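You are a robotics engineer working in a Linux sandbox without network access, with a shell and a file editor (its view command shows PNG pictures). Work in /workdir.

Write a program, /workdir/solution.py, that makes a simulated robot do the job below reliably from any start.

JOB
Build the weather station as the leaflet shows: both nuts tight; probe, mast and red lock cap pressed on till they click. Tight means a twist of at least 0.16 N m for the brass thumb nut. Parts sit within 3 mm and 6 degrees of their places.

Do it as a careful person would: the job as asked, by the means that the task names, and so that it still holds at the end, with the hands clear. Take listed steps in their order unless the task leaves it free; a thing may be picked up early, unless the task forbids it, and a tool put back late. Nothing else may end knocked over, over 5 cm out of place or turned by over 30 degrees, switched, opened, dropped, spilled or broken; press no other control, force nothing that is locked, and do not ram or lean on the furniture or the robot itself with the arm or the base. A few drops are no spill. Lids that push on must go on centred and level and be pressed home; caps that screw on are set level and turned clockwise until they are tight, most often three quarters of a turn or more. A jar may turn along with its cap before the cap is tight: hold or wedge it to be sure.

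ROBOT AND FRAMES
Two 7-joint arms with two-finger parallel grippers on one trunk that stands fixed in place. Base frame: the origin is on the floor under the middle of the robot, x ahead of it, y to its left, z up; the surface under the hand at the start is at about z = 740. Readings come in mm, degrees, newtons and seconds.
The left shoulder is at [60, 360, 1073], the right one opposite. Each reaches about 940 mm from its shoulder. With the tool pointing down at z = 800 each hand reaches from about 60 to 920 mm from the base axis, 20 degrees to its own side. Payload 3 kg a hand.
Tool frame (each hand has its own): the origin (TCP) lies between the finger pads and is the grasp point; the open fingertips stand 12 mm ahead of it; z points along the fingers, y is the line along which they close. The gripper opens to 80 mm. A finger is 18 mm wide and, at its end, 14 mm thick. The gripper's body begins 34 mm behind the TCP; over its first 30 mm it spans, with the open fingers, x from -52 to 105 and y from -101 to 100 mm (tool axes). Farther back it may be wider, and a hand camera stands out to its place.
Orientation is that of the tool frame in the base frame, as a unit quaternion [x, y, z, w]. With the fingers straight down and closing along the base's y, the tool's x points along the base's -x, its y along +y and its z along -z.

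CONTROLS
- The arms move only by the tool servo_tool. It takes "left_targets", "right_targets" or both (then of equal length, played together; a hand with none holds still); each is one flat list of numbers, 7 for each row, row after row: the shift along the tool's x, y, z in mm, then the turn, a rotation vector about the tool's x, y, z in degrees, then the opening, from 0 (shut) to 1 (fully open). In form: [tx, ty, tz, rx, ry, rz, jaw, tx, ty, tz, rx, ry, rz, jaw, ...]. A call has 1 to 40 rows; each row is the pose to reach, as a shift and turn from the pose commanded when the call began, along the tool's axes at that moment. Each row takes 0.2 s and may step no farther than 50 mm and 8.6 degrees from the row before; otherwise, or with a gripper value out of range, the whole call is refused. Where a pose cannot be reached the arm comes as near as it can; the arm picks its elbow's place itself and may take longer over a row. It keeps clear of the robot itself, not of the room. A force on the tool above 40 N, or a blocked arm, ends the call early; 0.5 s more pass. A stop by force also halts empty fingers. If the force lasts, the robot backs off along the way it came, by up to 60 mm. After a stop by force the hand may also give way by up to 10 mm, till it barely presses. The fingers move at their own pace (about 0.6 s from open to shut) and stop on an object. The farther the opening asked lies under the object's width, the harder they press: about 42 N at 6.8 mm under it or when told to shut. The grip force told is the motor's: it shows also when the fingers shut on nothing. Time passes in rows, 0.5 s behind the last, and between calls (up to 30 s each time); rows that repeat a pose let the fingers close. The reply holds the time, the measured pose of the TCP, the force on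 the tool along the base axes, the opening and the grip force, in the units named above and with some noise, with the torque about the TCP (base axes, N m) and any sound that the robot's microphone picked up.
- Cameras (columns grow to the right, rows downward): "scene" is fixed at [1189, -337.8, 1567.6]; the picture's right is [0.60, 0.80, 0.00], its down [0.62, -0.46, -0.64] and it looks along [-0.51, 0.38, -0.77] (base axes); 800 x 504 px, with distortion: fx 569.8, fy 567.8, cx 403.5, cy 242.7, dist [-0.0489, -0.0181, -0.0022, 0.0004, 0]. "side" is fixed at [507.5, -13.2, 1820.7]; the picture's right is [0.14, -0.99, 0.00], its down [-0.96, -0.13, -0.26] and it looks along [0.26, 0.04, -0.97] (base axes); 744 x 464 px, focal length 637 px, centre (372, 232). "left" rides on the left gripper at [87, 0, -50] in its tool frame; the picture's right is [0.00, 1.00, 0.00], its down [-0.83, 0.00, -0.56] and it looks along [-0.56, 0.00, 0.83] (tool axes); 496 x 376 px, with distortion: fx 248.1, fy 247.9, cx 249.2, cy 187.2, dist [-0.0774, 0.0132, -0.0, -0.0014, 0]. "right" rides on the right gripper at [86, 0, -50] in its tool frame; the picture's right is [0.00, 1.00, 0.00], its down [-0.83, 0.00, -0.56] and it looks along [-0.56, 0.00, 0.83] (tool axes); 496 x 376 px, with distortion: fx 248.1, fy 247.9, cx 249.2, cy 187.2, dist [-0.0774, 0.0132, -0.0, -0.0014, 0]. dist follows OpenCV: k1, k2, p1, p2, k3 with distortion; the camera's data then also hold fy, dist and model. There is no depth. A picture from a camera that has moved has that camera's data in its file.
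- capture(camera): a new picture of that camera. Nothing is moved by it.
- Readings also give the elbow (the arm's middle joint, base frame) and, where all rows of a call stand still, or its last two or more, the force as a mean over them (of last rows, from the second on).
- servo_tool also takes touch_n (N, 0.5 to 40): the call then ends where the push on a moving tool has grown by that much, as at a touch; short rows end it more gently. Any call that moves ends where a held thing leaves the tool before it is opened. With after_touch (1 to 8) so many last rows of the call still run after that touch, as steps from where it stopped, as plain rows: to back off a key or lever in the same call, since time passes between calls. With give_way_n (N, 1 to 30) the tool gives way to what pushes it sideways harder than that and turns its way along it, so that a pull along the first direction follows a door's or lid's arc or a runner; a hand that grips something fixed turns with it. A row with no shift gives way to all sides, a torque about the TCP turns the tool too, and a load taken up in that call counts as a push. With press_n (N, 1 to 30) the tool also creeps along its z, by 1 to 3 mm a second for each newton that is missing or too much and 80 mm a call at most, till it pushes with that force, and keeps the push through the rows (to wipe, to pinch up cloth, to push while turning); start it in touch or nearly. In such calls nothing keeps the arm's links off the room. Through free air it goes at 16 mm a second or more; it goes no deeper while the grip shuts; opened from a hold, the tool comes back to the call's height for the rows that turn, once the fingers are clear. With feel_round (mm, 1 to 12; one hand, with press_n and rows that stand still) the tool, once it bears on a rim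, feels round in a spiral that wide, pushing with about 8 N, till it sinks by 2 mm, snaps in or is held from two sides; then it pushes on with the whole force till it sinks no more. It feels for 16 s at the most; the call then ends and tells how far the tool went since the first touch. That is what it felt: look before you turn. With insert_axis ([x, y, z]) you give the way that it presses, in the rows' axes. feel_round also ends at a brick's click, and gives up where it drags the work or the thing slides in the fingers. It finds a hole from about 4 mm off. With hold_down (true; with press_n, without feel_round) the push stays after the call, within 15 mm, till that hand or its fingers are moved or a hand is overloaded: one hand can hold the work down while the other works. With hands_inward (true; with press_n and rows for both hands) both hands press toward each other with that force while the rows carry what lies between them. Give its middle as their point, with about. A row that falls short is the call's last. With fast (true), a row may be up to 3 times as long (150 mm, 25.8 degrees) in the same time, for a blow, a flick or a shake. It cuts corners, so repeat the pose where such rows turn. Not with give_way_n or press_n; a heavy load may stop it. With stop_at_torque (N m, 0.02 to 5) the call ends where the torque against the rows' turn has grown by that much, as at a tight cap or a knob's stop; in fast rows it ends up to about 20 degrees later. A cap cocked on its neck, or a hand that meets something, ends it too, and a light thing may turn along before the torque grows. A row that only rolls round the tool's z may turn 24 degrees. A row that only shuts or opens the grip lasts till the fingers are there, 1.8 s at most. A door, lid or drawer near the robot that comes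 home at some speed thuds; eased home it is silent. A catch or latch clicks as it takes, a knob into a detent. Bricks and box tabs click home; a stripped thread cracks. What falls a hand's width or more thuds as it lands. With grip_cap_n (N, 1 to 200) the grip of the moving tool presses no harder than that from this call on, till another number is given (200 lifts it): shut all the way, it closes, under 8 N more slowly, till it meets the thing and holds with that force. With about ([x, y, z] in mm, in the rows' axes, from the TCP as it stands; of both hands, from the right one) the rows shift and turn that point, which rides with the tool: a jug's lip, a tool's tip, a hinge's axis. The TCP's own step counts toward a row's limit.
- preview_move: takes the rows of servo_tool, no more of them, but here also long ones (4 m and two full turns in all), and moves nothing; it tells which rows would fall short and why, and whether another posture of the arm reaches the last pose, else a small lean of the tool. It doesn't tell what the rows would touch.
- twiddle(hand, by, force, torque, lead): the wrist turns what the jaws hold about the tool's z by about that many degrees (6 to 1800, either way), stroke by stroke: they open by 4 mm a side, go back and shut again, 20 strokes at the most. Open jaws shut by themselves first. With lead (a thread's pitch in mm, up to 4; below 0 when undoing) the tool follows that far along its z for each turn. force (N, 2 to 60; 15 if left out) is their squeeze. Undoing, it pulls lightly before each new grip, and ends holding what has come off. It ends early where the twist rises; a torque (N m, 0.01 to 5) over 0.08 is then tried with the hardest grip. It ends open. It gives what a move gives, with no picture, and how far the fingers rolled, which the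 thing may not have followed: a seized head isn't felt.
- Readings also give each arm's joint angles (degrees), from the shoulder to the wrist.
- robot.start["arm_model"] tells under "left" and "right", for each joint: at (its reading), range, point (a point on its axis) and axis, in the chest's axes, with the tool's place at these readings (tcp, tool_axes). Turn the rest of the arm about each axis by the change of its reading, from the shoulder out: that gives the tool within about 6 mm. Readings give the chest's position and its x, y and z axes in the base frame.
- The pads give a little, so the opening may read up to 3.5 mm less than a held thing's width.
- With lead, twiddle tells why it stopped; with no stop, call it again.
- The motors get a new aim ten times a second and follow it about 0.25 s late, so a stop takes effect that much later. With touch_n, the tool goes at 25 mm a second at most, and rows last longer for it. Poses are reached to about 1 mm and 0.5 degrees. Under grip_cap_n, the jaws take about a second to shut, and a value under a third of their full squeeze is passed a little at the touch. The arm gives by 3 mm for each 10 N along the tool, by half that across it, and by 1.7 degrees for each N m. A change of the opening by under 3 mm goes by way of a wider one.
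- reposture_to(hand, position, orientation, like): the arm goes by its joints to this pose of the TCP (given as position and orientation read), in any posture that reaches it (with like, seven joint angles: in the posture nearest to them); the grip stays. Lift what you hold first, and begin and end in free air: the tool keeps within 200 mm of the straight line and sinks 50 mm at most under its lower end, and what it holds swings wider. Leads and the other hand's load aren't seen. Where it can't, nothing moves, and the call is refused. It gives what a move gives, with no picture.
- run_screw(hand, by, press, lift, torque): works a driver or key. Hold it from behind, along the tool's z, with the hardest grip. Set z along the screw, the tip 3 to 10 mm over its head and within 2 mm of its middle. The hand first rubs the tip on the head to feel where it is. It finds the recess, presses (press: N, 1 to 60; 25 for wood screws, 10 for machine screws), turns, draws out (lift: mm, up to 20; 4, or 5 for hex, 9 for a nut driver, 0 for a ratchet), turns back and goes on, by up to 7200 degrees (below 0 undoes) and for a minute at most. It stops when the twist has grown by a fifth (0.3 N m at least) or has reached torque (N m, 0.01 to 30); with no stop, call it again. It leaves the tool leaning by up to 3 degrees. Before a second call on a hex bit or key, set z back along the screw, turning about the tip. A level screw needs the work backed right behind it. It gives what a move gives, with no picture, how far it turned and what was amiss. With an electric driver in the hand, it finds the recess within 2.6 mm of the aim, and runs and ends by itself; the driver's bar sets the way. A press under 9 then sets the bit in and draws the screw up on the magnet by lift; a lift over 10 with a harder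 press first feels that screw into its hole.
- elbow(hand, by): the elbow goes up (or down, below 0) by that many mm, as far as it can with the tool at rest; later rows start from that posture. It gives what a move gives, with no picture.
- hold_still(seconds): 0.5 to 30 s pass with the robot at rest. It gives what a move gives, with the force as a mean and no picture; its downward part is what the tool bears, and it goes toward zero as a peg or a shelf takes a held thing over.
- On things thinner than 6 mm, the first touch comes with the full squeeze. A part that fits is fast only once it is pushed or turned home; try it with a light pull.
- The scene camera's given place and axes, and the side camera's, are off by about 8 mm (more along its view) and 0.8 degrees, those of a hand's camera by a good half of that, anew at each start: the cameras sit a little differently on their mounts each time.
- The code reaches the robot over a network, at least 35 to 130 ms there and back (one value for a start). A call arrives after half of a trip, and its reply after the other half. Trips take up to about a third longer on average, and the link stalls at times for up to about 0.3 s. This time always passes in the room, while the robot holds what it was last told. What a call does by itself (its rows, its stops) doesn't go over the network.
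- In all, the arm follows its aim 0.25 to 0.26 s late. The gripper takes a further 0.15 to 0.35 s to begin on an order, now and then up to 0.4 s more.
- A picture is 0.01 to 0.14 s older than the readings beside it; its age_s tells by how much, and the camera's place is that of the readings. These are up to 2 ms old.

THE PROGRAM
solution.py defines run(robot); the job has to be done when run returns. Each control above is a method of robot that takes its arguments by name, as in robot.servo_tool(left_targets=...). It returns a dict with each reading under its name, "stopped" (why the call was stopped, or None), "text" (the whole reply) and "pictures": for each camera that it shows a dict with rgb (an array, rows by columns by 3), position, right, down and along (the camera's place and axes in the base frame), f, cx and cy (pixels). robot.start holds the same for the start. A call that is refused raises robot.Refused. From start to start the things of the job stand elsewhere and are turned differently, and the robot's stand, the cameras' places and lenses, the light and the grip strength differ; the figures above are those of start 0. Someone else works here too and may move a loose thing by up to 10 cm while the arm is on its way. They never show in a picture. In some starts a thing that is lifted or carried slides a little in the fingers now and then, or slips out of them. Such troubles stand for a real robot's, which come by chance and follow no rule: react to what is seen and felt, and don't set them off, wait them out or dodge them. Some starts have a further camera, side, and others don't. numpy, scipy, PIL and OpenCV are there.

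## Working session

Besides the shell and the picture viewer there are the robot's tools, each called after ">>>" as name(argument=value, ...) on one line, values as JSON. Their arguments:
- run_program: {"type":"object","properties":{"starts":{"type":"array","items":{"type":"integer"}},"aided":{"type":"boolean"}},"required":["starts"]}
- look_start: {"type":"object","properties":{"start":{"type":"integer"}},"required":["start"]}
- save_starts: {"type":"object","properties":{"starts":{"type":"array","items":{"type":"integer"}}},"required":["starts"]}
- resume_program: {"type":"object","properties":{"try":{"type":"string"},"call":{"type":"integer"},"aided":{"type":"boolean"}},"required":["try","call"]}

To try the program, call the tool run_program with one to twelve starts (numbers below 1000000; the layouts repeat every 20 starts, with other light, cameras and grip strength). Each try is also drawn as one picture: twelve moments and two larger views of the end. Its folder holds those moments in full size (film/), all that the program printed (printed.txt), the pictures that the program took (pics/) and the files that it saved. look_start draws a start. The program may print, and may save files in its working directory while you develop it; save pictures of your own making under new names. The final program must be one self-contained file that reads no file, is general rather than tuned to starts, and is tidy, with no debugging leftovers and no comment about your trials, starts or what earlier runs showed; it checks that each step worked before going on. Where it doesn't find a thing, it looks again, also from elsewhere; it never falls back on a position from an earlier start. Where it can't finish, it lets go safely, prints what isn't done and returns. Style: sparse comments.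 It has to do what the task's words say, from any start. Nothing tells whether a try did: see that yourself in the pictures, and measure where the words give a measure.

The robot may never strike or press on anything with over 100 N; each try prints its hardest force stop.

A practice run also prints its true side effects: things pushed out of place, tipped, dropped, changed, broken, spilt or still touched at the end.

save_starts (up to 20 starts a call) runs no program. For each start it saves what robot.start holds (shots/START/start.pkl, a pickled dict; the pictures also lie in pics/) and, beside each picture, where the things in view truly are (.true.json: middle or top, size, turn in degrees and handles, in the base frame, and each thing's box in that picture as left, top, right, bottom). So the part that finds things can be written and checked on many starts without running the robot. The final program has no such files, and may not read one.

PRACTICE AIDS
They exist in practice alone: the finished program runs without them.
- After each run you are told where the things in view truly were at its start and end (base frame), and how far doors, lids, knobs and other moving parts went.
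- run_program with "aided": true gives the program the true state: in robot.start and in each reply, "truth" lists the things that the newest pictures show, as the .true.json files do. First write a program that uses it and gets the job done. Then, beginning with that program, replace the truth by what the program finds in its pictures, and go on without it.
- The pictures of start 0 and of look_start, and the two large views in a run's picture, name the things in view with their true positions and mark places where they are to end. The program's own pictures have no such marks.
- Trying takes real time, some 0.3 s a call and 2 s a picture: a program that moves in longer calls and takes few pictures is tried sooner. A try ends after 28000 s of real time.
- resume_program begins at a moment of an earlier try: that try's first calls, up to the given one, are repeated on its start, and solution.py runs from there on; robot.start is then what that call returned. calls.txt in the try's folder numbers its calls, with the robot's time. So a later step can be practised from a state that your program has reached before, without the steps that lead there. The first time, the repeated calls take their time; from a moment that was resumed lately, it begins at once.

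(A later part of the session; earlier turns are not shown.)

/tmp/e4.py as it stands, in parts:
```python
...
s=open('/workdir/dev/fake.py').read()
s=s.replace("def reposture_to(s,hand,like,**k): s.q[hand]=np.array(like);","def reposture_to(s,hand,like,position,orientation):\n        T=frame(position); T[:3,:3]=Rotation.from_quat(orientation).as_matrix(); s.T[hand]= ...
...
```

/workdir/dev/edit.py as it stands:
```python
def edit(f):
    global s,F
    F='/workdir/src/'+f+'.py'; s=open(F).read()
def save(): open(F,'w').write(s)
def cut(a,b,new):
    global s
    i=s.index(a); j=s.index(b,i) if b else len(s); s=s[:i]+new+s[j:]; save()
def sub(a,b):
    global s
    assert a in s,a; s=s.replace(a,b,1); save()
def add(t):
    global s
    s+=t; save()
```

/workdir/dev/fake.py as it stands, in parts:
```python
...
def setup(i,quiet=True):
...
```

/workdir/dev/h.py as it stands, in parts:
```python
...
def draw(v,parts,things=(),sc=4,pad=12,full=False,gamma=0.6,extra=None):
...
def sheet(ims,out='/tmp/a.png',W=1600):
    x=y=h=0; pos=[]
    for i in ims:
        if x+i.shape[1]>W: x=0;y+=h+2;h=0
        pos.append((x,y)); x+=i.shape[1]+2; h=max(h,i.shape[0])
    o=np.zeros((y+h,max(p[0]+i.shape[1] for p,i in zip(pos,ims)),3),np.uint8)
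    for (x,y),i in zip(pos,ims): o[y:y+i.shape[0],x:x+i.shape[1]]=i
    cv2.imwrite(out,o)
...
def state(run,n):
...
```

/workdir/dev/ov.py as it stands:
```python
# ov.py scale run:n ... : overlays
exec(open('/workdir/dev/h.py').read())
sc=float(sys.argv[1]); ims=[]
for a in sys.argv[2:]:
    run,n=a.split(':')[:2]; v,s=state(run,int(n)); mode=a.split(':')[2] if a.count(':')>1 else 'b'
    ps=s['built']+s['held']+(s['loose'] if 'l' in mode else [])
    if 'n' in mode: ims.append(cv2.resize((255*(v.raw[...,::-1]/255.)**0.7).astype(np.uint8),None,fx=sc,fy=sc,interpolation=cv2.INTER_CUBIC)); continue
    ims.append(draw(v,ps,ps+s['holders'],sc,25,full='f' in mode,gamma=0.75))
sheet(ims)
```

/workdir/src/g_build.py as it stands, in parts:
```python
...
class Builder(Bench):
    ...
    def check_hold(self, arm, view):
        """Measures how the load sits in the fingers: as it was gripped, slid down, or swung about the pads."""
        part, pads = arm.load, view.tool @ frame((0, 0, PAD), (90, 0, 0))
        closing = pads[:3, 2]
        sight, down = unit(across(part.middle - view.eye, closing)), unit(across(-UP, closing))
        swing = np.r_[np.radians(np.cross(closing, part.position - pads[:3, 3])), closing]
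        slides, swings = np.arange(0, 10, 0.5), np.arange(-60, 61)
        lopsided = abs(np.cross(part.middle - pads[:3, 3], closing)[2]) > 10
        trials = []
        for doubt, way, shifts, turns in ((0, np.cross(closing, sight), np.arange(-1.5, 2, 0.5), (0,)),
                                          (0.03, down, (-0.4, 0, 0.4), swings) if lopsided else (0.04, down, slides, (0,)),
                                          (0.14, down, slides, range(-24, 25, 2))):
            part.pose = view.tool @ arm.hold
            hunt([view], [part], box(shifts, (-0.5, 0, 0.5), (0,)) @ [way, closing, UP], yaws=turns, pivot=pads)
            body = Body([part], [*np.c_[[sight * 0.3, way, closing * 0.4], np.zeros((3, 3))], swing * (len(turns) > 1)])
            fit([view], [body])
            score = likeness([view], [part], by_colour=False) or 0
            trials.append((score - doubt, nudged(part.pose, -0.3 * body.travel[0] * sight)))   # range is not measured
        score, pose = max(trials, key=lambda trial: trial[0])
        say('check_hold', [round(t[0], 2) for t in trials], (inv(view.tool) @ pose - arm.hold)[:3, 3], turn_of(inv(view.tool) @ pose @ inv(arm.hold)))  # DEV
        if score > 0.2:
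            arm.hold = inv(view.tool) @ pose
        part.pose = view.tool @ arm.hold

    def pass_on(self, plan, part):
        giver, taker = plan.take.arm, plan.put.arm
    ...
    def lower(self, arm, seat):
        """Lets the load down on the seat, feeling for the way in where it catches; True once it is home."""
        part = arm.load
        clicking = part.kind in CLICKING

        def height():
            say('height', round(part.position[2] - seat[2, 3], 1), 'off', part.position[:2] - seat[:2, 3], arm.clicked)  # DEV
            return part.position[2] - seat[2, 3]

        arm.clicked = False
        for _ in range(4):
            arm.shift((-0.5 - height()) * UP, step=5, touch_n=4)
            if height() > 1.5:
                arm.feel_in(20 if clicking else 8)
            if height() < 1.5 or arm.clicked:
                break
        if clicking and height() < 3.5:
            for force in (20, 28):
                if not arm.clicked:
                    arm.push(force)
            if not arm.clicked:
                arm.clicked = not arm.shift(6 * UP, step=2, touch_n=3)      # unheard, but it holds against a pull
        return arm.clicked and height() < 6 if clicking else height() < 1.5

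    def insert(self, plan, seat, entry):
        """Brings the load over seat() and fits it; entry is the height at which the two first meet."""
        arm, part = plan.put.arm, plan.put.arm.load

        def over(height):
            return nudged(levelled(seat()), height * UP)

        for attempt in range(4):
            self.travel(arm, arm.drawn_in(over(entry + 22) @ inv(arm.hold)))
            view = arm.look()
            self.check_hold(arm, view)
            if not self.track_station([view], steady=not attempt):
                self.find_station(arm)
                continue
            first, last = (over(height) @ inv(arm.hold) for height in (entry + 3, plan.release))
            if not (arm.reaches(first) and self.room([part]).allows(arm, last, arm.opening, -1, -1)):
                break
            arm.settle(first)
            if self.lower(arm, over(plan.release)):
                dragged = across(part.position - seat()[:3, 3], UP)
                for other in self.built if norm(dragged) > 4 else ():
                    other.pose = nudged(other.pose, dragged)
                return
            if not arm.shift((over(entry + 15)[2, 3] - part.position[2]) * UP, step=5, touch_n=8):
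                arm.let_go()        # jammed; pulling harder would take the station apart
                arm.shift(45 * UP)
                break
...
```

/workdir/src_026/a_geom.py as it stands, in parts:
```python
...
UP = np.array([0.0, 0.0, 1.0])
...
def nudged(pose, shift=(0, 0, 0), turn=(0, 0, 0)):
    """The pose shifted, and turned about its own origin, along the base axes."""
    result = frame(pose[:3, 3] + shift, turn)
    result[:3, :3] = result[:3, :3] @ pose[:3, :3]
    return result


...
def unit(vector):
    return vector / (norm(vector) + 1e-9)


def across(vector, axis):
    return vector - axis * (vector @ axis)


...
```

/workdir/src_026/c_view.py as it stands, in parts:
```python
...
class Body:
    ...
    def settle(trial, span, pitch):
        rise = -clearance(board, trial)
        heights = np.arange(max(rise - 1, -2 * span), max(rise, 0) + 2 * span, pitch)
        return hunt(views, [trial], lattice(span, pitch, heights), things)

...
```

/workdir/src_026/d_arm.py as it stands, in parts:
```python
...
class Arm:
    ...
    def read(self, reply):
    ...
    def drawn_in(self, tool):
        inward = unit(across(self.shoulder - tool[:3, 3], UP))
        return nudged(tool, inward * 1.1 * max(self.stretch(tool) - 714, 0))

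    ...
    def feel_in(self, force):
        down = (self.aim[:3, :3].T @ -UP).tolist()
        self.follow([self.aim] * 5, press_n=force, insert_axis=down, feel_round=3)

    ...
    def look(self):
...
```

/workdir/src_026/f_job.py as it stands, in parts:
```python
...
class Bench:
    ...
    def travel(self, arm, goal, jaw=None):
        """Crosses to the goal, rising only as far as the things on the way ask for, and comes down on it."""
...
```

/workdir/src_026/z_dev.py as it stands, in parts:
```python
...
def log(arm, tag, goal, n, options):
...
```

```bash
cd /workdir && for s in 44 50; do echo == $s; grep -n "TROUBLE\|^search\|^close\|^threaded\|^direct\|^handover\|^aside\|^carry\|like=\|STRAIN\|=== plan\|^passing\|^placed\|^check_hold" runs/026_start$s/log.txt | awk '/TROUBLE/{p=22} p>0{print; p--}' | sed 's/ q[-0-9,]*//' | cut -c1-170; done; grep -c "" runs/026_start44/log.txt; head -60 runs/026_start44/log.txt | grep -v "pic" | cut -c1-220 | sed 's/ q[-0-9,]*//' | head -70
```

```text
== 44
320:TROUBLE the nut slipped out of the fingers
350:search nut [757.36  44.82 875.2 ] 0.61 [656.74  72.69 753.97]
351:threaded 0.00 [757.81  85.05 882.14] 2.77
378:close nut 0.56 [657.06  72.5  755.33] [0. 0. 1.]
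380:=== plan nut [657.06  72.5  748.68] 0
381:direct left lean 0 lift 0.00 yaw -30 75 release 0 cost 2.87
393:check_hold [(0.51), (0.46), (0.37)] [-0.16 -0.18 -0.22] [ 0.  0. -0.]
408:placed nut 0.68 [-0.22  0.18 -0.44] 0.60 0.00
516:placed nut 0.54 [ 0.04 -0.1   0.1 ] 0.10 -0.00
519:=== plan nut [665.07   4.98 748.68] 0
520:direct right lean 6 lift 0.00 yaw 135 135 release 0 cost 3.73
533:check_hold [(0.52), (0.48), (0.32)] [-0.15 -0.56 -0.2 ] [ 0.  0. -0.]
546:placed nut 0.70 [-0.07 -0.23 -0.07] 0.80 -0.00
649:placed nut 0.65 [-0.27  0.26 -0.12] 0.80 -0.00
652:=== plan mast [ 840.19 -150.32  760.68] 0
653:direct right lean 12 lift 4.49 yaw 120 -45 release 0 cost 16.21
665:check_hold [(0.58), (0.52), (0.46)] [-0.6  -0.35 -0.74] [-0.  0. -0.]
678:placed mast 0.52 [-0.04  0.17 -0.46] 0.10 0.00
681:=== plan bearing [760.01 -85.11 754.68] 0
682:direct right lean 6 lift 3.01 yaw 150 120 release 0 cost 12.23
691:TROUBLE the bearing slipped out of the fingers
720:search bearing [751.91  41.86 887.3 ] 0.37 [695.52  16.89 760.32]
721:threaded 0.00 [750.99  43.81 934.78] 4.80
730:close bearing 0.00 None None
758:search bearing [757.1  -29.12 748.68] 0.29 [756.72 -76.21 757.98]
777:close bearing 0.26 [756.78 -76.03 756.79] [-0.    0.45  0.89]
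797:search bearing [839.91  39.97 748.68] 0.23 [694.58  -6.95 759.75]
806:close bearing 0.00 None None
832:search bearing [659.91  39.91 748.68] 0.19 [759.26 -73.99 759.75]
855:close bearing 0.25 [757.25 -77.12 756.63] [0.   0.55 0.84]
872:search bearing [ 839.98 -180.03  748.68] 0.37 [756.65 -76.81 757.03]
891:close bearing 0.31 [756.74 -76.74 757.03] [-0.06  0.47  0.88]
893:=== plan bearing [756.93 -78.4  753.95] 28
894:direct right lean 36 lift 4.54 yaw -180 120 release 0 cost 27.88
907:check_hold [(0.55), (0.2), (0.23)] [-0.41 -0.48 -0.53] [-0. -0. -0.]
921:placed bearing 0.46 [-0.86  0.03 -0.16] 0.60 0.00
924:=== plan hub [ 754.75 -159.97  748.68] 0
925:direct right lean 6 lift 0.00 yaw 0 120 release 0 cost 4.97
936:check_hold [(0.52), (0.43), (0.21)] [-0.77 -0.31 -1.05] [ 0. -0.  0.]
953:placed hub 0.52 [ 0.19 -0.32  0.01] 1.00 -0.10
956:=== plan cup [ 754.76 -259.22  766.68] 2
957:direct right lean 6 lift 0.00 yaw 180 180 release 0 cost 19.79
== 50
83:TROUBLE the probe slipped out of the fingers
99:search probe [840.98 -62.91 747.98] 0.54 [841.61 -62.27 775.98]
111:close probe 0.53 [838.74 -63.3  778.96] [-0.01 -0.01  1.  ]
113:=== plan probe [838.9  -63.19 762.96] 1
114:direct right lean 36 lift 0.00 yaw -45 90 release 0 cost 37.15
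125:check_hold [(0.52), (0.48), (0.4)] [ 0.01 -0.47  0.01] [0. 0. 0.]
139:placed probe 0.65 [0.   0.17 0.58] 1.10 0.00
142:=== plan plate [754.75 236.95 747.98] 0
143:direct left lean 0 lift 0.00 yaw 180 0 release 54 cost 7.89
154:check_hold [(0.66), (0.62), (0.53)] [-0.09  0.09 -0.14] [ 0. -0.  0.]
167:placed plate 0.72 [ 0.11 -0.17  0.27] 0.20 0.10
170:=== plan plate [844.87 236.79 747.98] 0
171:direct left lean 0 lift 0.00 yaw 180 0 release 36 cost 30.90
181:check_hold [(0.63), (0.59), (0.5)] [-0.15  0.13 -0.23] [0. 0. 0.]
196:placed plate 0.69 [ 0.19 -0.06  0.22] 0.10 0.10
199:=== plan plate [664.66 237.09 747.98] 0
200:direct left lean 0 lift 0.00 yaw 180 0 release 21 cost 7.77
210:check_hold [(0.6), (0.56), (0.49)] [-0.07  0.13 -0.11] [ 0. -0.  0.]
223:placed plate 0.73 [0.15 0.07 0.1 ] 0.20 -0.00
226:=== plan plate [755.22 402.14 747.98] 0
227:direct left lean 0 lift 0.00 yaw 180 0 release 3 cost 8.76
229:  278.4 l 0 like=[-11.  38.  17.  91. -13.  53. -79.] [755.1 317.4 896.5] e[0.3 -0.1 0.5] r0.4 F[0.1 -0.1 0.2] Mz-0.02 op74.0 el385
726:TROUBLE the cup slipped out of the fingers
756:search cup [ 719.28 -160.76  747.98] 0.41 [ 722.76 -130.82  754.98]
783:close cup 0.40 [ 722.7  -130.9   754.98] [ 0.97 -0.25  0.  ]
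785:=== plan cup [ 723.38 -100.68  754.4 ] 90
786:handover right cost 56.30 gap 26.68 at [ 653.58 -177.59  987.98] [ 0.17  0.54 -0.83] [-0.24 -0.83 -0.49]
796:  997.0 r 0 like=[   1.   42.   14.  105.   17.   26. -108.] [705.3 -175.3 798.9] e[-0.1 0.4 0.1] r0.3 F[-0.6 0.5 -0.7] Mz-0.01 op33.9 el-338
797:  998.2 r 0 like=[  10.   41.    5.  104.   28.   28. -115.] [705.2 -175.4 799.0] e[-0.2 0.3 0.2] r0.2 F[0.1 -0.6 0.6] Mz0.01 op33.9 el-307
799:  1001.5 r 0 like=[   3.   38.   10.  109.   46.   27. -158.] [695.3 -196.5 809.8] e[-0.2 0.9 -1.0] r0.1 F[-0.4 -0.2 -0.3] Mz-0.02 op33.9 el-333
802:check_hold [(0.32), (0.47), (0.18)] [13.29  0.28 22.23] [-0.  32.1 -0. ]
803:TROUBLE the cup has shifted in the fingers
808:check_hold [(0.52), (0.46), (0.38)] [-0.16 -0.08 -0.23] [-0. -0.  0.]
840:search cup [ 682.33 -336.8   747.98] 0.41 [ 685.94 -350.61  752.1 ]
867:close cup 0.38 [ 685.72 -350.44  752.66] [-0.99  0.13  0.05]
869:=== plan cup [ 688.68 -379.83  746.23] 87
870:handover right cost 59.13 gap 14.52 at [ 653.58 -177.59  837.98] [ 0.04  0.75 -0.66] [ 0.17 -0.71 -0.68]
879:  1116.0 r 0 like=[  9.  39.  -6. 105.  -3.  41. -76.] [688.6 -335.4 798.4] e[-0.2 0.0 -0.4] r0.3 F[-0.3 0.4 -0.3] Mz-0.04 op34.1 el-329
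882:check_hold [(0.39), (0.31), (0.24)] [-0.15  0.03 -0.18] [-0. -0. -0.]
885:passing 0.49 [ 0.37 -1.42 -0.1 ] [2.53 1.16 0.94]
891:  1134.8 r 0 like=[  1.  30.  -2. 106.  61.  61. -39.] [691.8 -248.2 907.9] e[0.1 -0.3 0.2] r0.2 F[-0.2 -0.8 -0.2] Mz-0.01 op51.0 el-362
895:check_hold [(0.69), (0.65), (0.54)] [-0.07  0.11 -0.12] [ 0. -0.  0.]
909:placed cup 0.53 [-0.03 -0.05 -0.73] 2.30 0.90
912:=== plan cap [663.77 -87.53 747.98] 0
913:direct left lean 0 lift 1.50 yaw 15 -60 release 0 cost 5.06
924:check_hold [(0.68), (0.64), (0.39)] [-0.42 -0.08 -0.57] [ 0. -0. -0.]
940:placed cap 0.47 [ 0.32 -0.7   0.07] 0.10 -0.00
1092
  2.7 r 10  [588.2 -339.1 1022.2] e[-1.8 0.9 2.2] r0.0 F[-0.7 -0.5 -0.2] Mz-0.04 op80.1 el-358
  6.1 l 14  [690.5 112.3 947.9] e[0.5 2.3 -2.1] r0.0 F[0.3 0.9 0.5] Mz0.01 op80.0 el296
gather roof []
gather plate [((0.77), ([666.4, 217.6, 745. ])), ((0.6), ([844.8, 215.3, 745. ])), ((0.55), ([755.4, 216.4, 745. ])), ((0.19), ([709.6,  55.1, 745. ]))]
gather foot [((0.56), ([783.9,  41.7, 745. ]))]
gather hub []
gather cup []
gather cap []
gather bearing [((0.28), ([756.6, -79.7, 751. ]))]
gather probe []
gather mast [((0.23), ([841.6, -84.4, 757. ]))]
gather nut [((0.6), ([664.9,  77.6, 745. ])), ((0.53), ([664.3,   8.1, 745. ])), ((0.31), ([834.4, -80.5, 745. ]))]
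  13.1 l 8  [690.3 297.3 950.7] e[0.3 -2.7 0.7] r0.0 F[0.6 0.0 -0.2] Mz-0.01 op80.0 el353
gather roof [((0.77), ([845.1, 380.5, 745. ]))]
gather plate [((0.8), ([666.4, 382.5, 745. ])), ((0.55), ([755.4, 381.4, 745. ]))]
gather hub []
gather cup []
gather cap []
gather probe []
gather mast []
  20.4 l 14  [741.1 248.7 849.5] e[0.1 1.4 2.4] r0.1 F[0.1 -0.1 -0.4] Mz0.03 op80.0 el317
  24.0 l 13  [709.8 267.7 835.9] e[2.0 -1.2 -1.0] r0.2 F[0.3 -0.1 -0.6] Mz0.02 op80.0 el380
  27.5 l 13  [746.1 263.2 847.3] e[-1.2 -0.7 0.2] r0.2 F[0.5 0.0 0.1] Mz-0.02 op80.0 el398
calibrated left [-2.72  0.03 -4.74 -0.51  0.13 -0.41 -0.42  0.37  0.28] 748.68
  refined [('plate', (0.71)), ('plate', (0.62)), ('plate', (0.62)), ('foot', (0.53)), ('bearing', (0.3)), ('nut', (0.52)), ('nut', (0.45)), ('roof', (0.73)), ('plate', (0.71)), ('plate', (0.62))]
  39.3 l 20  [588.9 339.6 1021.2] e[-1.1 -0.4 1.2] r0.2 F[0.5 0.5 0.1] Mz0.03 op80.0 el357
  42.7 r 13  [691.1 -60.3 948.5] e[1.1 -0.3 -1.5] r0.0 F[-0.4 0.5 0.6] Mz0.03 op80.1 el-271
gather roof []
gather plate []
gather foot [((0.39), ([787.6,  39. , 748.7]))]
gather hub [((0.42), ([ 756.1, -153.5,  748.7]))]
gather cup [((0.32), ([ 898.7, -193.1,  766.7])), ((0.23), ([ 947.5, -191.7,  766.7]))]
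gather cap [((0.56), ([ 670.4, -105.1,  748.7]))]
gather bearing [((0.3), ([765.6, -81.5, 754.7]))]
gather probe []
gather mast [((0.18), ([843.3, -80. , 760.7]))]
gather nut [((0.6), ([670.9,  73.1, 748.7])), ((0.52), ([670.5,   5.5, 748.7])), ((0.33), ([ 674.2, -248.2,  748.7])), ((0.24), ([ 756.6, -248. ,  748.7]))]
  49.5 r 8  [691.3 -252.2 949.5] e[1.3 -2.2 -0.5] r0.0 F[0.1 -0.6 0.3] Mz0.00 op80.1 el-330
gather roof []
gather plate [((0.21), ([890.9, -98.3, 748.7]))]
gather cup [((0.35), ([ 758.1, -257. ,  766.7])), ((0.32), ([ 838.9, -257.4,  766.7]))]
gather probe [((0.4), ([842.3, -86.2, 762.7]))]
gather mast [((0.37), ([ 842.1, -149.8,  760.7]))]
  56.1 r 14  [779.2 -148.6 850.8] e[-0.5 2.1 -0.0] r0.2 F[0.1 -0.2 -0.5] Mz-0.01 op80.1 el-269
  59.7 r 13  [745.0 -172.5 840.1] e[-0.6 -0.5 -0.5] r0.2 F[-0.3 0.2 -0.8] Mz-0.02 op80.1 el-322
  63.7 r 15  [782.3 -179.8 866.4] e[-1.3 -0.9 -1.0] r0.2 F[0.5 0.1 -0.3] Mz-0.01 op80.1 el-336
calibrated right [ -2.86  -1.35 -12.14  -0.27  -0.2   -0.16  -0.5    1.39   0.51] 748.68
  refined [('foot', (0.57)), ('hub', (0.58)), ('cup', 0), ('cap', (0.72)), ('bearing', (0.4)), ('nut', (0.51)), ('nut', (0.44)), ('cup', (0.35)), ('cup', (0.39)), ('probe', (0.43)), ('mast', (0.39))]
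gather cup [((0.23), ([ 666.6, -260.4,  766.7]))]
  81.3 r 5  [719.6 -139.6 877.7] e[-0.6 0.8 -0.5] r0.1 F[0.4 -0.2 0.1] Mz-0.03 op80.1 el-318
```

```bash
cd /workdir && python3 - <<'EOF'
exec(open('dev/edit.py').read())
edit('g_build')
sub('''                                          (0.14, down, slides, range(-24, 25, 2))):
            part.pose = view.tool @ arm.hold
''','''                                          (0.14, down, slides, range(-24, 25, 2)),
                                          (0.12, down, slides[::2], range(-110, 111, 3))):
            if len(trials) == 3 and max(trial[0] for trial in trials) > 0.2:
                break
            part.pose = view.tool @ arm.hold
''')
sub('''        if score > 0.2:
            arm.hold = inv(view.tool) @ pose
        part.pose = view.tool @ arm.hold
''','''        if score > 0.2:
            arm.hold = inv(view.tool) @ pose
        part.pose = view.tool @ arm.hold
        return score > 0.2
''')
sub('''            if height() > 1.5:
                arm.feel_in(20 if clicking else 8)
            if height() < 1.5 or arm.clicked:
                break
        if clicking and height() < 3.5:
''','''            caught = height()
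            if caught > 1.5:
                arm.feel_in(20 if clicking else 8)
            if height() < 1.5 or arm.clicked or (not arm.stopped and height() > max(4, caught - 3)):
                break
        if clicking and -5 < height() < 3.5:
''')
sub('''        for attempt in range(4):
            self.travel(arm, arm.drawn_in(over(entry + 22) @ inv(arm.hold)))
            view = arm.look()
            self.check_hold(arm, view)
''','''        for attempt, nearer in enumerate((0, 1.5, -1.5, 0)):      # the range from the camera is known least well
            self.travel(arm, arm.drawn_in(over(entry + 22) @ inv(arm.hold)))
            view = arm.look()
            if not self.check_hold(arm, view) and attempt:
                break
''')
sub('''            arm.settle(first)
''','''            arm.settle(nudged(first, nearer * unit(across(view.eye - part.position, UP))))
''')
EOF
cd dev; sed -n '/^def state/,/^def /p' h.py; cat t41.py | head -40; cat t31.py
```

```text
def state(run,n):
    s=pickle.load(open(f'/workdir/runs/{run}/state{n:03d}.pkl','rb'))
    fs=[f for f in sorted(glob.glob(f'/workdir/runs/{run}/pics/*.png'),key=lambda f:int(os.path.basename(f).split('_')[0])) if int(os.path.basename(f).split('_')[0])>0 and 'scene' not in f and 'side' not in f]
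    p=loadpic(fs[n-1]); c=Camera(s['mount']); c.correct(s['fix']); c.grey=s['grey']
    v=View(p,c,s['given']@inv(s['mount']),s['opening']); v.raw=p['rgb']; v.file=fs[n-1]
    s['built']=[Part(*x) for x in s['built']]; s['loose']=[Part(*x) for x in s['loose']]; s['holders']=[Part('holder',T,HOLDERS[k]) for k,T in s['holders']]
    s['held']=[Part(s['load'][0],v.tool@s['load'][1])] if s['load'] else []
    return v,s
from fake import *
import h
def restore(run,n,kind,pose=None):
    v,s=state(run,n); r,b=setup(0); b.built=s['built']; b.loose=s['loose']; b.holders=s['holders']; b.board=s['board']; b.back=s['back']
    return r,b,[p for p in b.loose if p.kind==kind][-1]
if __name__=='__main__':
    r,b,p=restore('025_start3',74,'bearing'); p.pose=at(757.5,-45.2,748.7,yaw_of(b.board))
    print([(x.kind,x.position.round()) for x in b.things()])
    before,after=b.room(),b.room([p])
    for lean in (0,15,30):
      for yaw in range(0,360,30):
        t=tool_pose(p.position+[0,0,4.5],yaw,lean)@at(z=-PAD); t=nudged(t,3*UP)
        print(lean,yaw,[ (a.reaches(t),round(a.stretch(t))) for a in b.arms],'fing',round(after.for_fingers(t,22),1),round(after.for_fingers(t,38),1),'palm',[round(after.for_palm(b.right,nudged(t,u*UP))) for u in (0,28,50,80,115)])
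# t31.py pos|neg run,run..: replays the searches of runs
from h import *
import h,re
verbose=len(sys.argv)>3
if not verbose: h.say=lambda *a:0
def cases(run):
    pics=[]; far=[]; home=None
    for l in open(f'/workdir/runs/{run}/log.txt'):
        if l.startswith('  pic'): pics.append(int(l.split()[1]))
        elif l.startswith('TROUBLE'): pics=[]
        elif l.startswith('=== plan'): home=np.array(re.search(r'\[(.*?)\]',l).group(1).split(),float)
        elif l.startswith(('search','close')):
            w=l.split(); vecs=[np.array(x.split(),float) for x in re.findall(r'\[(.*?)\]',l)]
            if w[0]=='search': far=pics[-3:]; last=vecs[-1]; yield 'far',w[1],far,vecs[0],home,l.strip()
            else: yield 'close',w[1],far+pics[-3:],last,home,l.strip()
            pics=[]
for run in sys.argv[2].split(','):
    only=None
    if ':' in run: run,only=run.split(':')
    st=int(run.split('start')[1]); K=kit_parts(st)
    for n,(mode,kind,pics,mid,home,l) in enumerate(cases(run)):
        if not pics or (only and n!=int(only)): continue
        V=[state(run,p)[0] for p in pics]; s=state(run,pics[-1])[1]
        board=s.get('board',at_height(K[0].pose@at(0,-35),s['mat']))
        loose=[p for p in s['loose'] if not(p.kind==kind and norm(p.middle-mid)<12)]
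        things=s['built']+loose+s['holders']; on=mid[2]>s['mat']+5 and mode=='far'
        shelves=[np.r_[mid[:2],t.position[2]+13] for t in s['built'] if on and (t is s['built'][-1] or t.kind in('foot','roof','hub'))]
        G=[at_height(p.pose,home[2]) for p in K if p.kind==kind and norm(p.position-home)<9]
        t=time.time(); sc,p=find_fallen(V,kind,mid[:2],150 if mode=='far' else 24,board,things,G if mode=='far' else [],shelves)
        tr=[np.array(x['centre']) for x in (s['truth'] or []) if KIND.get(x['name'],'_')[0]==kind]
        err=min([norm(x-p.middle) for x in tr],default=-1) if p else -1
        out=f"{run[4:]}:{n} {mode} {kind} v{len(V)} old {re.search(r' (-?[01][.][0-9][0-9]) ',l.replace(l[l.find('['):l.find(']')],'') if mode=='far' else l).group(1)} new {sc:.2f} {p and p.middle.round()} t{p and round(tilt_of(p.pose))} err {err:.0f} {time.time()-t:.0f}s"
        if sys.argv[1]=='neg':
            if mode!='far': continue
            if sc>.3: things=things+[p]
            out=f'{run[4:]}:{n} v{len(V)} '
            for k in ('nut','bearing','cap','probe','mast','cup'):
                sc,p=find_fallen(V,k,mid[:2],150,board,things,[],shelves); out+=f' {k} {sc:.2f}'+(str(p.middle.round()) if sc>.22 else '')
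        print(out,flush=True)
```

```bash
cd /workdir/dev && cat > t43.py <<'EOF'
from fake import *
r,b=setup(0)
ims=[]
for a in sys.argv[1:]:
    run,n=a.split(':'); v,s=state(run,int(n)); arm=b.right; arm.load=s['held'][0]; arm.hold=s['load'][1]
    t=time.time(); print(Builder.check_hold(b,arm,v),time.time()-t); ims.append(draw(v,[arm.load],[],3,40,gamma=.75))
sheet(ims)
EOF
python3 t43.py 026_start45:45 026_start45:46; grep -n "TROUBLE\|^search\|^close\|SKIP\|DROP" ../runs/025_start4/log.txt | cut -c1-140 | head -70
```

```text
check_hold [(0.47), (0.27), (0.35)] [-0.73 -0.26 -1.03] [ 0. -0.  0.]
True 0.1880054473876953
check_hold [(0.1), (0.08), (0.08), (0.12)] [ 28.44   0.46 -42.51] [ -0.   103.58  -0.  ]
False 0.4891033172607422
104:DROP probe [829.49 -71.7  866.55]
106:TROUBLE the probe slipped out of the fingers
129:search probe [818.8  -50.49 747.98] 0.49 [840.27 -84.81 778.46]
137:close probe 0.51 [840.32 -84.66 778.59] [-0. -0.  1.]
190:TROUBLE the plate slipped out of the fingers
232:search plate [754.74  41.   788.33] 0.60 [674.8   48.66 767.31]
257:close plate 0.59 [674.8   48.67 767.31] [-0.14  0.05 -0.99]
304:DROP plate [754.46  41.88 924.1 ]
306:TROUBLE the plate slipped out of the fingers
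349:search plate [754.46  41.1  790.39] 0.41 [ 906.14 -110.43  759.04]
432:TROUBLE the plate is not where it was
474:search plate [753.77  40.92 841.12] 0.58 [675.47  48.93 767.31]
499:close plate 0.58 [675.25  48.8  766.95] [-0.24  0.05 -0.97]
566:search plate [639.74 213.51 747.98] 0.68 [642.13 211.89 756.65]
587:close plate 0.68 [642.08 211.77 756.61] [ 0.01  0.   -1.  ]
659:DROP roof [761.44  66.74 925.57]
661:TROUBLE the roof slipped out of the fingers
706:search roof [754.53  40.58 858.24] 0.57 [837.09 147.2  755.56]
727:close roof 0.58 [836.16 146.98 757.07] [-0.08 -0.08 -0.99]
739:TROUBLE the roof is not where it was
781:search roof [836.16 146.98 747.98] 0.55 [836.71 146.15 754.37]
806:close roof 0.55 [836.84 146.16 754.15] [ 0.  0. -1.]
821:TROUBLE the roof is not between the fingers
861:search roof [836.79 146.21 747.98] 0.54 [835.99 137.78 754.26]
887:close roof 0.56 [836.03 137.6  754.08] [ 0.  0. -1.]
952:search roof [771.46 264.41 747.98] 0.64 [771.48 264.59 754.08]
976:close roof 0.67 [771.35 264.51 754.08] [ 0.  0. -1.]
1055:DROP nut [754.77  82.49 923.7 ]
1057:TROUBLE the nut slipped out of the fingers
1092:search nut [754.7   40.48 874.82] 0.26 [915.12  44.42 745.66]
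1116:close nut 0.26 [914.98  44.33 745.66] [ 0. -0. -1.]
1148:search nut [757.12  82.31 747.98] 0.31 [914.47  44.8  745.66]
1171:close nut 0.29 [914.47  44.48 745.66] [-0. -0. -1.]
1305:SKIP there is no way to grip the nut
1323:DROP mast [793.05 -50.07 942.59]
1325:TROUBLE the mast slipped out of the fingers
1359:search mast [753.17  41.95 886.84] 0.16 [695.96  52.41 756.85]
1392:search mast [788.73 -37.32 747.98] 0.26 [795.91 -46.55 787.98]
1420:close mast 0.25 [795.72 -46.64 787.98] [0. 0. 1.]
1446:search mast [839.89  39.84 747.98] 0.17 [711.31  48.09 769.85]
1475:close mast 0.12 [697.85  42.29 763.85] [-0.08  1.    0.  ]
1507:search mast [659.89  39.75 747.98] 0.38 [796.47 -47.1  787.98]
1536:close mast 0.31 [795.92 -47.06 787.98] [0. 0. 1.]
1619:DROP hub [ 754.27 -101.41  877.19]
1621:TROUBLE the hub slipped out of the fingers
1652:search hub [755.59 -97.2  747.98] 0.53 [ 756.28 -110.29  757.61]
1684:close hub 0.57 [ 756.35 -110.18  757.63] [ 0.01 -0.14  0.99]
1805:TROUBLE the cup is not between the fingers
1836:search cup [ 672.75 -289.49  747.98] 0.40 [ 672.77 -289.31  771.95]
1866:close cup 0.40 [ 672.54 -289.33  771.95] [-0.   -0.03  1.  ]
1882:DROP cup [723.39 -87.22 858.41]
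1884:TROUBLE the cup slipped out of the fingers
1916:search cup [ 729.84 -102.53  747.98] 0.34 [ 753.79 -126.36  754.98]
1947:close cup 0.35 [ 753.72 -126.34  754.98] [ 1.   -0.04  0.  ]
2021:DROP cap [753.34  41.59 993.6 ]
2023:TROUBLE the cap slipped out of the fingers
2052:search cap [751.59  41.77 946.98] 0.52 [689.36 -38.08 755.52]
2076:close cap 0.58 [689.48 -37.77 755.52] [-0.12  0.99  0.  ]
2092:TROUBLE the cap is not between the fingers
2117:search cap [690.32 -37.59 747.98] 0.50 [692.61 -16.11 755.52]
2143:close cap 0.54 [692.66 -16.14 755.52] [-0.03  1.    0.  ]
2161:TROUBLE the cap slipped out of the fingers
2189:search cap [ 667.86 -127.16  747.98] 0.53 [ 659.35 -128.71  755.52]
2221:close cap 0.56 [ 659.51 -128.63  755.52] [0.9  0.43 0.  ]
```

```bash
cd /workdir && python3 - <<'EOF'
exec(open('dev/edit.py').read())
edit('g_build')
sub('''                                          (0.14, down, slides, range(-24, 25, 2)),
                                          (0.12, down, slides[::2], range(-110, 111, 3))):
            if len(trials) == 3 and max(trial[0] for trial in trials) > 0.2:
                break
''','''                                          (0.14, down, slides, range(-24, 25, 2))):
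''')
sub('''        """Measures how the load sits in the fingers: as it was gripped, slid down, or swung about the pads."""''','''        """Measures how the load sits in the fingers: as gripped, slid down, or swung about the pads; False if unseen."""''')
EOF
sed -n 1055,1172p runs/025_start4/log.txt | grep "pic\|search\|starts\|track\|close" | cut -c1-200; cd dev; python3 t31.py pos 025_start4:99 2>&1 | head -3; python3 - <<'EOF'
import re
n=0
for l in open('/workdir/runs/025_start4/log.txt'):
    if l.startswith(('search','close')):
        if 'nut' in l: print(n,l.strip())
        n+=1
EOF
```

```text
  pic 96 left drift 1.27
  pic 97 left drift 0.27
  pic 98 left drift 0.65
track foot 8 [(0.43), (0.43)] [-0.31  0.3   0.  ] 0.14
track nut 1 [(0.64), (0.64)] [0.35 0.41 0.  ] 0.00
track bearing 1 [(0.39), (0.39)] [0.61 0.84 0.  ] 0.00
    starts 190 [(0.27, [699.0, 49.0, 759.0]), (0.27, [701.0, 37.0, 759.0]), (0.25, [699.0, 37.0, 759.0]), (0.25, [699.0, 57.0, 759.0]), (0.23, [699.0, 38.0, 759.0])]
search nut [754.7   40.48 874.82] 0.26 [915.12  44.42 745.66]
  pic 99 left drift 0.33
    starts 60 [(0.2, [927.0, 21.0, 756.0]), (0.2, [905.0, 77.0, 772.0]), (0.19, [911.0, 71.0, 766.0]), (0.18, [905.0, 76.0, 772.0]), (0.18, [908.0, 19.0, 778.0])]
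close nut 0.26 [914.98  44.33 745.66] [ 0. -0. -1.]
  pic 100 left drift 1.47
  pic 101 left drift 0.64
  pic 102 left drift 0.79
track foot 8 [(0.52), (0.52)] [-0.36  0.16  0.  ] -0.19
track nut 1 [(0.52), (0.52)] [-0.18 -0.03  0.  ] 0.00
    starts 140 [(0.21, [748.0, 114.0, 759.0]), (0.21, [903.0, 137.0, 778.0]), (0.2, [914.0, 45.0, 746.0]), (0.2, [695.0, 33.0, 765.0]), (0.2, [904.0, 138.0, 775.0])]
search nut [757.12  82.31 747.98] 0.31 [914.47  44.8  745.66]
  pic 103 left drift 0.36
    starts 50 [(0.2, [907.0, 14.0, 772.0]), (0.19, [908.0, 18.0, 772.0]), (0.18, [914.0, 45.0, 746.0]), (0.17, [917.0, 24.0, 763.0]), (0.17, [913.0, 45.0, 746.0])]
close nut 0.29 [914.47  44.48 745.66] [-0. -0. -1.]
17 search nut [754.7   40.48 874.82] 0.26 [915.12  44.42 745.66]
18 close nut 0.26 [914.98  44.33 745.66] [ 0. -0. -1.]
19 search nut [757.12  82.31 747.98] 0.31 [914.47  44.8  745.66]
20 close nut 0.29 [914.47  44.48 745.66] [-0. -0. -1.]
```

```bash
cd /workdir/dev && python3 t31.py pos 025_start4:17,025_start4:19 v | cut -c1-200; python3 ov.py 1.5 025_start4:96:fl 025_start4:97:fl 025_start4:98:fl 025_start4:100:fl 025_start4:101:fl 025_start4:102:fl
```

```text
    starts 190 [(0.28, [701.0, 38.0, 759.0]), (0.27, [699.0, 56.0, 759.0]), (0.26, [699.0, 40.0, 759.0]), (0.24, [699.0, 40.0, 759.0]), (0.23, [699.0, 55.0, 772.0])]
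    try 0.00 0.33 0.31 [ 902. -109.  772.] 45 16.00 False
    try 0.05 0.40 0.39 [ 902. -111.  773.] 50 15.80 False
    try 0.00 0.32 0.32 [ 908. -119.  765.] 45 14.30 False
    try 0.05 0.45 0.45 [ 923. -128.  748.] 50 -1.50 False
    try 0.00 0.30 0.30 [908.  84. 768.] 45 18.50 False
    try 0.05 0.36 0.36 [925.  90. 748.] 51 -0.80 False
    try 0.00 0.26 0.27 [813. -24. 900.] 45 141.80 False
    try 0.05 0.31 0.32 [811. -29. 902.] 50 144.00 False
    try 0.00 0.33 0.26 [912.  44. 746.] 0 -4.80 False
    try 0.05 0.35 0.26 [913.  43. 745.] 17 -2.80 False
    try 0.00 0.17 0.17 [808. -24. 903.] 45 144.80 False
    try 0.05 0.20 0.20 [815. -22. 895.] 53 136.40 False
    try 0.00 0.33 0.27 [915.  44. 746.] 180 0.00 4.90
    try 0.05 0.33 0.28 [914.  44. 747.] 178 0.70 3.70
    try 0.00 0.20 0.12 [909.  43. 752.] 45 -3.00 False
    try 0.05 0.32 0.26 [914.  43. 746.] 45 -3.40 False
    try 0.00 0.20 0.13 [911.  44. 752.] 45 -0.00 2.00
    try 0.05 0.29 0.24 [913.  43. 747.] 42 -3.90 False
start4:17 far nut v3 old 0.26 new 0.19 [915.  44. 746.] t180 err 1 41s
    starts 140 [(0.22, [748.0, 114.0, 759.0]), (0.21, [903.0, 137.0, 778.0]), (0.2, [695.0, 33.0, 765.0]), (0.2, [693.0, 35.0, 766.0]), (0.2, [914.0, 45.0, 746.0])]
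    try 0.00 0.27 0.27 [903. 138. 778.] 45 22.70 False
    try 0.05 0.26 0.26 [902. 138. 779.] 47 22.80 False
    try 0.00 0.36 0.33 [915.  45. 746.] 180 -0.00 4.70
    try 0.05 0.38 0.34 [915.  45. 745.] 177 -1.20 3.90
    try 0.00 0.36 0.32 [914.  45. 746.] 180 0.00 4.70
    try 0.05 0.38 0.34 [915.  45. 745.] 177 -1.20 3.90
    try 0.00 0.25 0.22 [907.   4. 772.] 45 21.00 False
    try 0.05 0.32 0.27 [905.  13. 775.] 42 21.50 False
    try 0.00 0.21 0.21 [906. 226. 775.] 45 22.30 False
    try 0.05 0.28 0.28 [904. 225. 776.] 40 21.70 False
    try 0.00 0.18 0.17 [916.  45. 746.] 0 0.00 2.20
    try 0.05 0.30 0.26 [913.  46. 744.] 1 -2.00 False
    try 0.00 0.18 0.18 [909. 167. 771.] 45 21.90 False
    try 0.05 0.30 0.30 [901. 158. 780.] 45 23.50 False
    try 0.00 0.25 0.25 [905. 200. 775.] 45 22.30 False
    try 0.05 0.26 0.26 [904. 192. 778.] 48 23.50 False
    try 0.00 0.20 0.19 [910.  24. 769.] 45 20.00 False
    try 0.05 0.32 0.27 [903.  14. 776.] 42 22.00 False
start4:19 far nut v3 old 0.31 new 0.22 [915.  45. 746.] t180 err 1 25s
```

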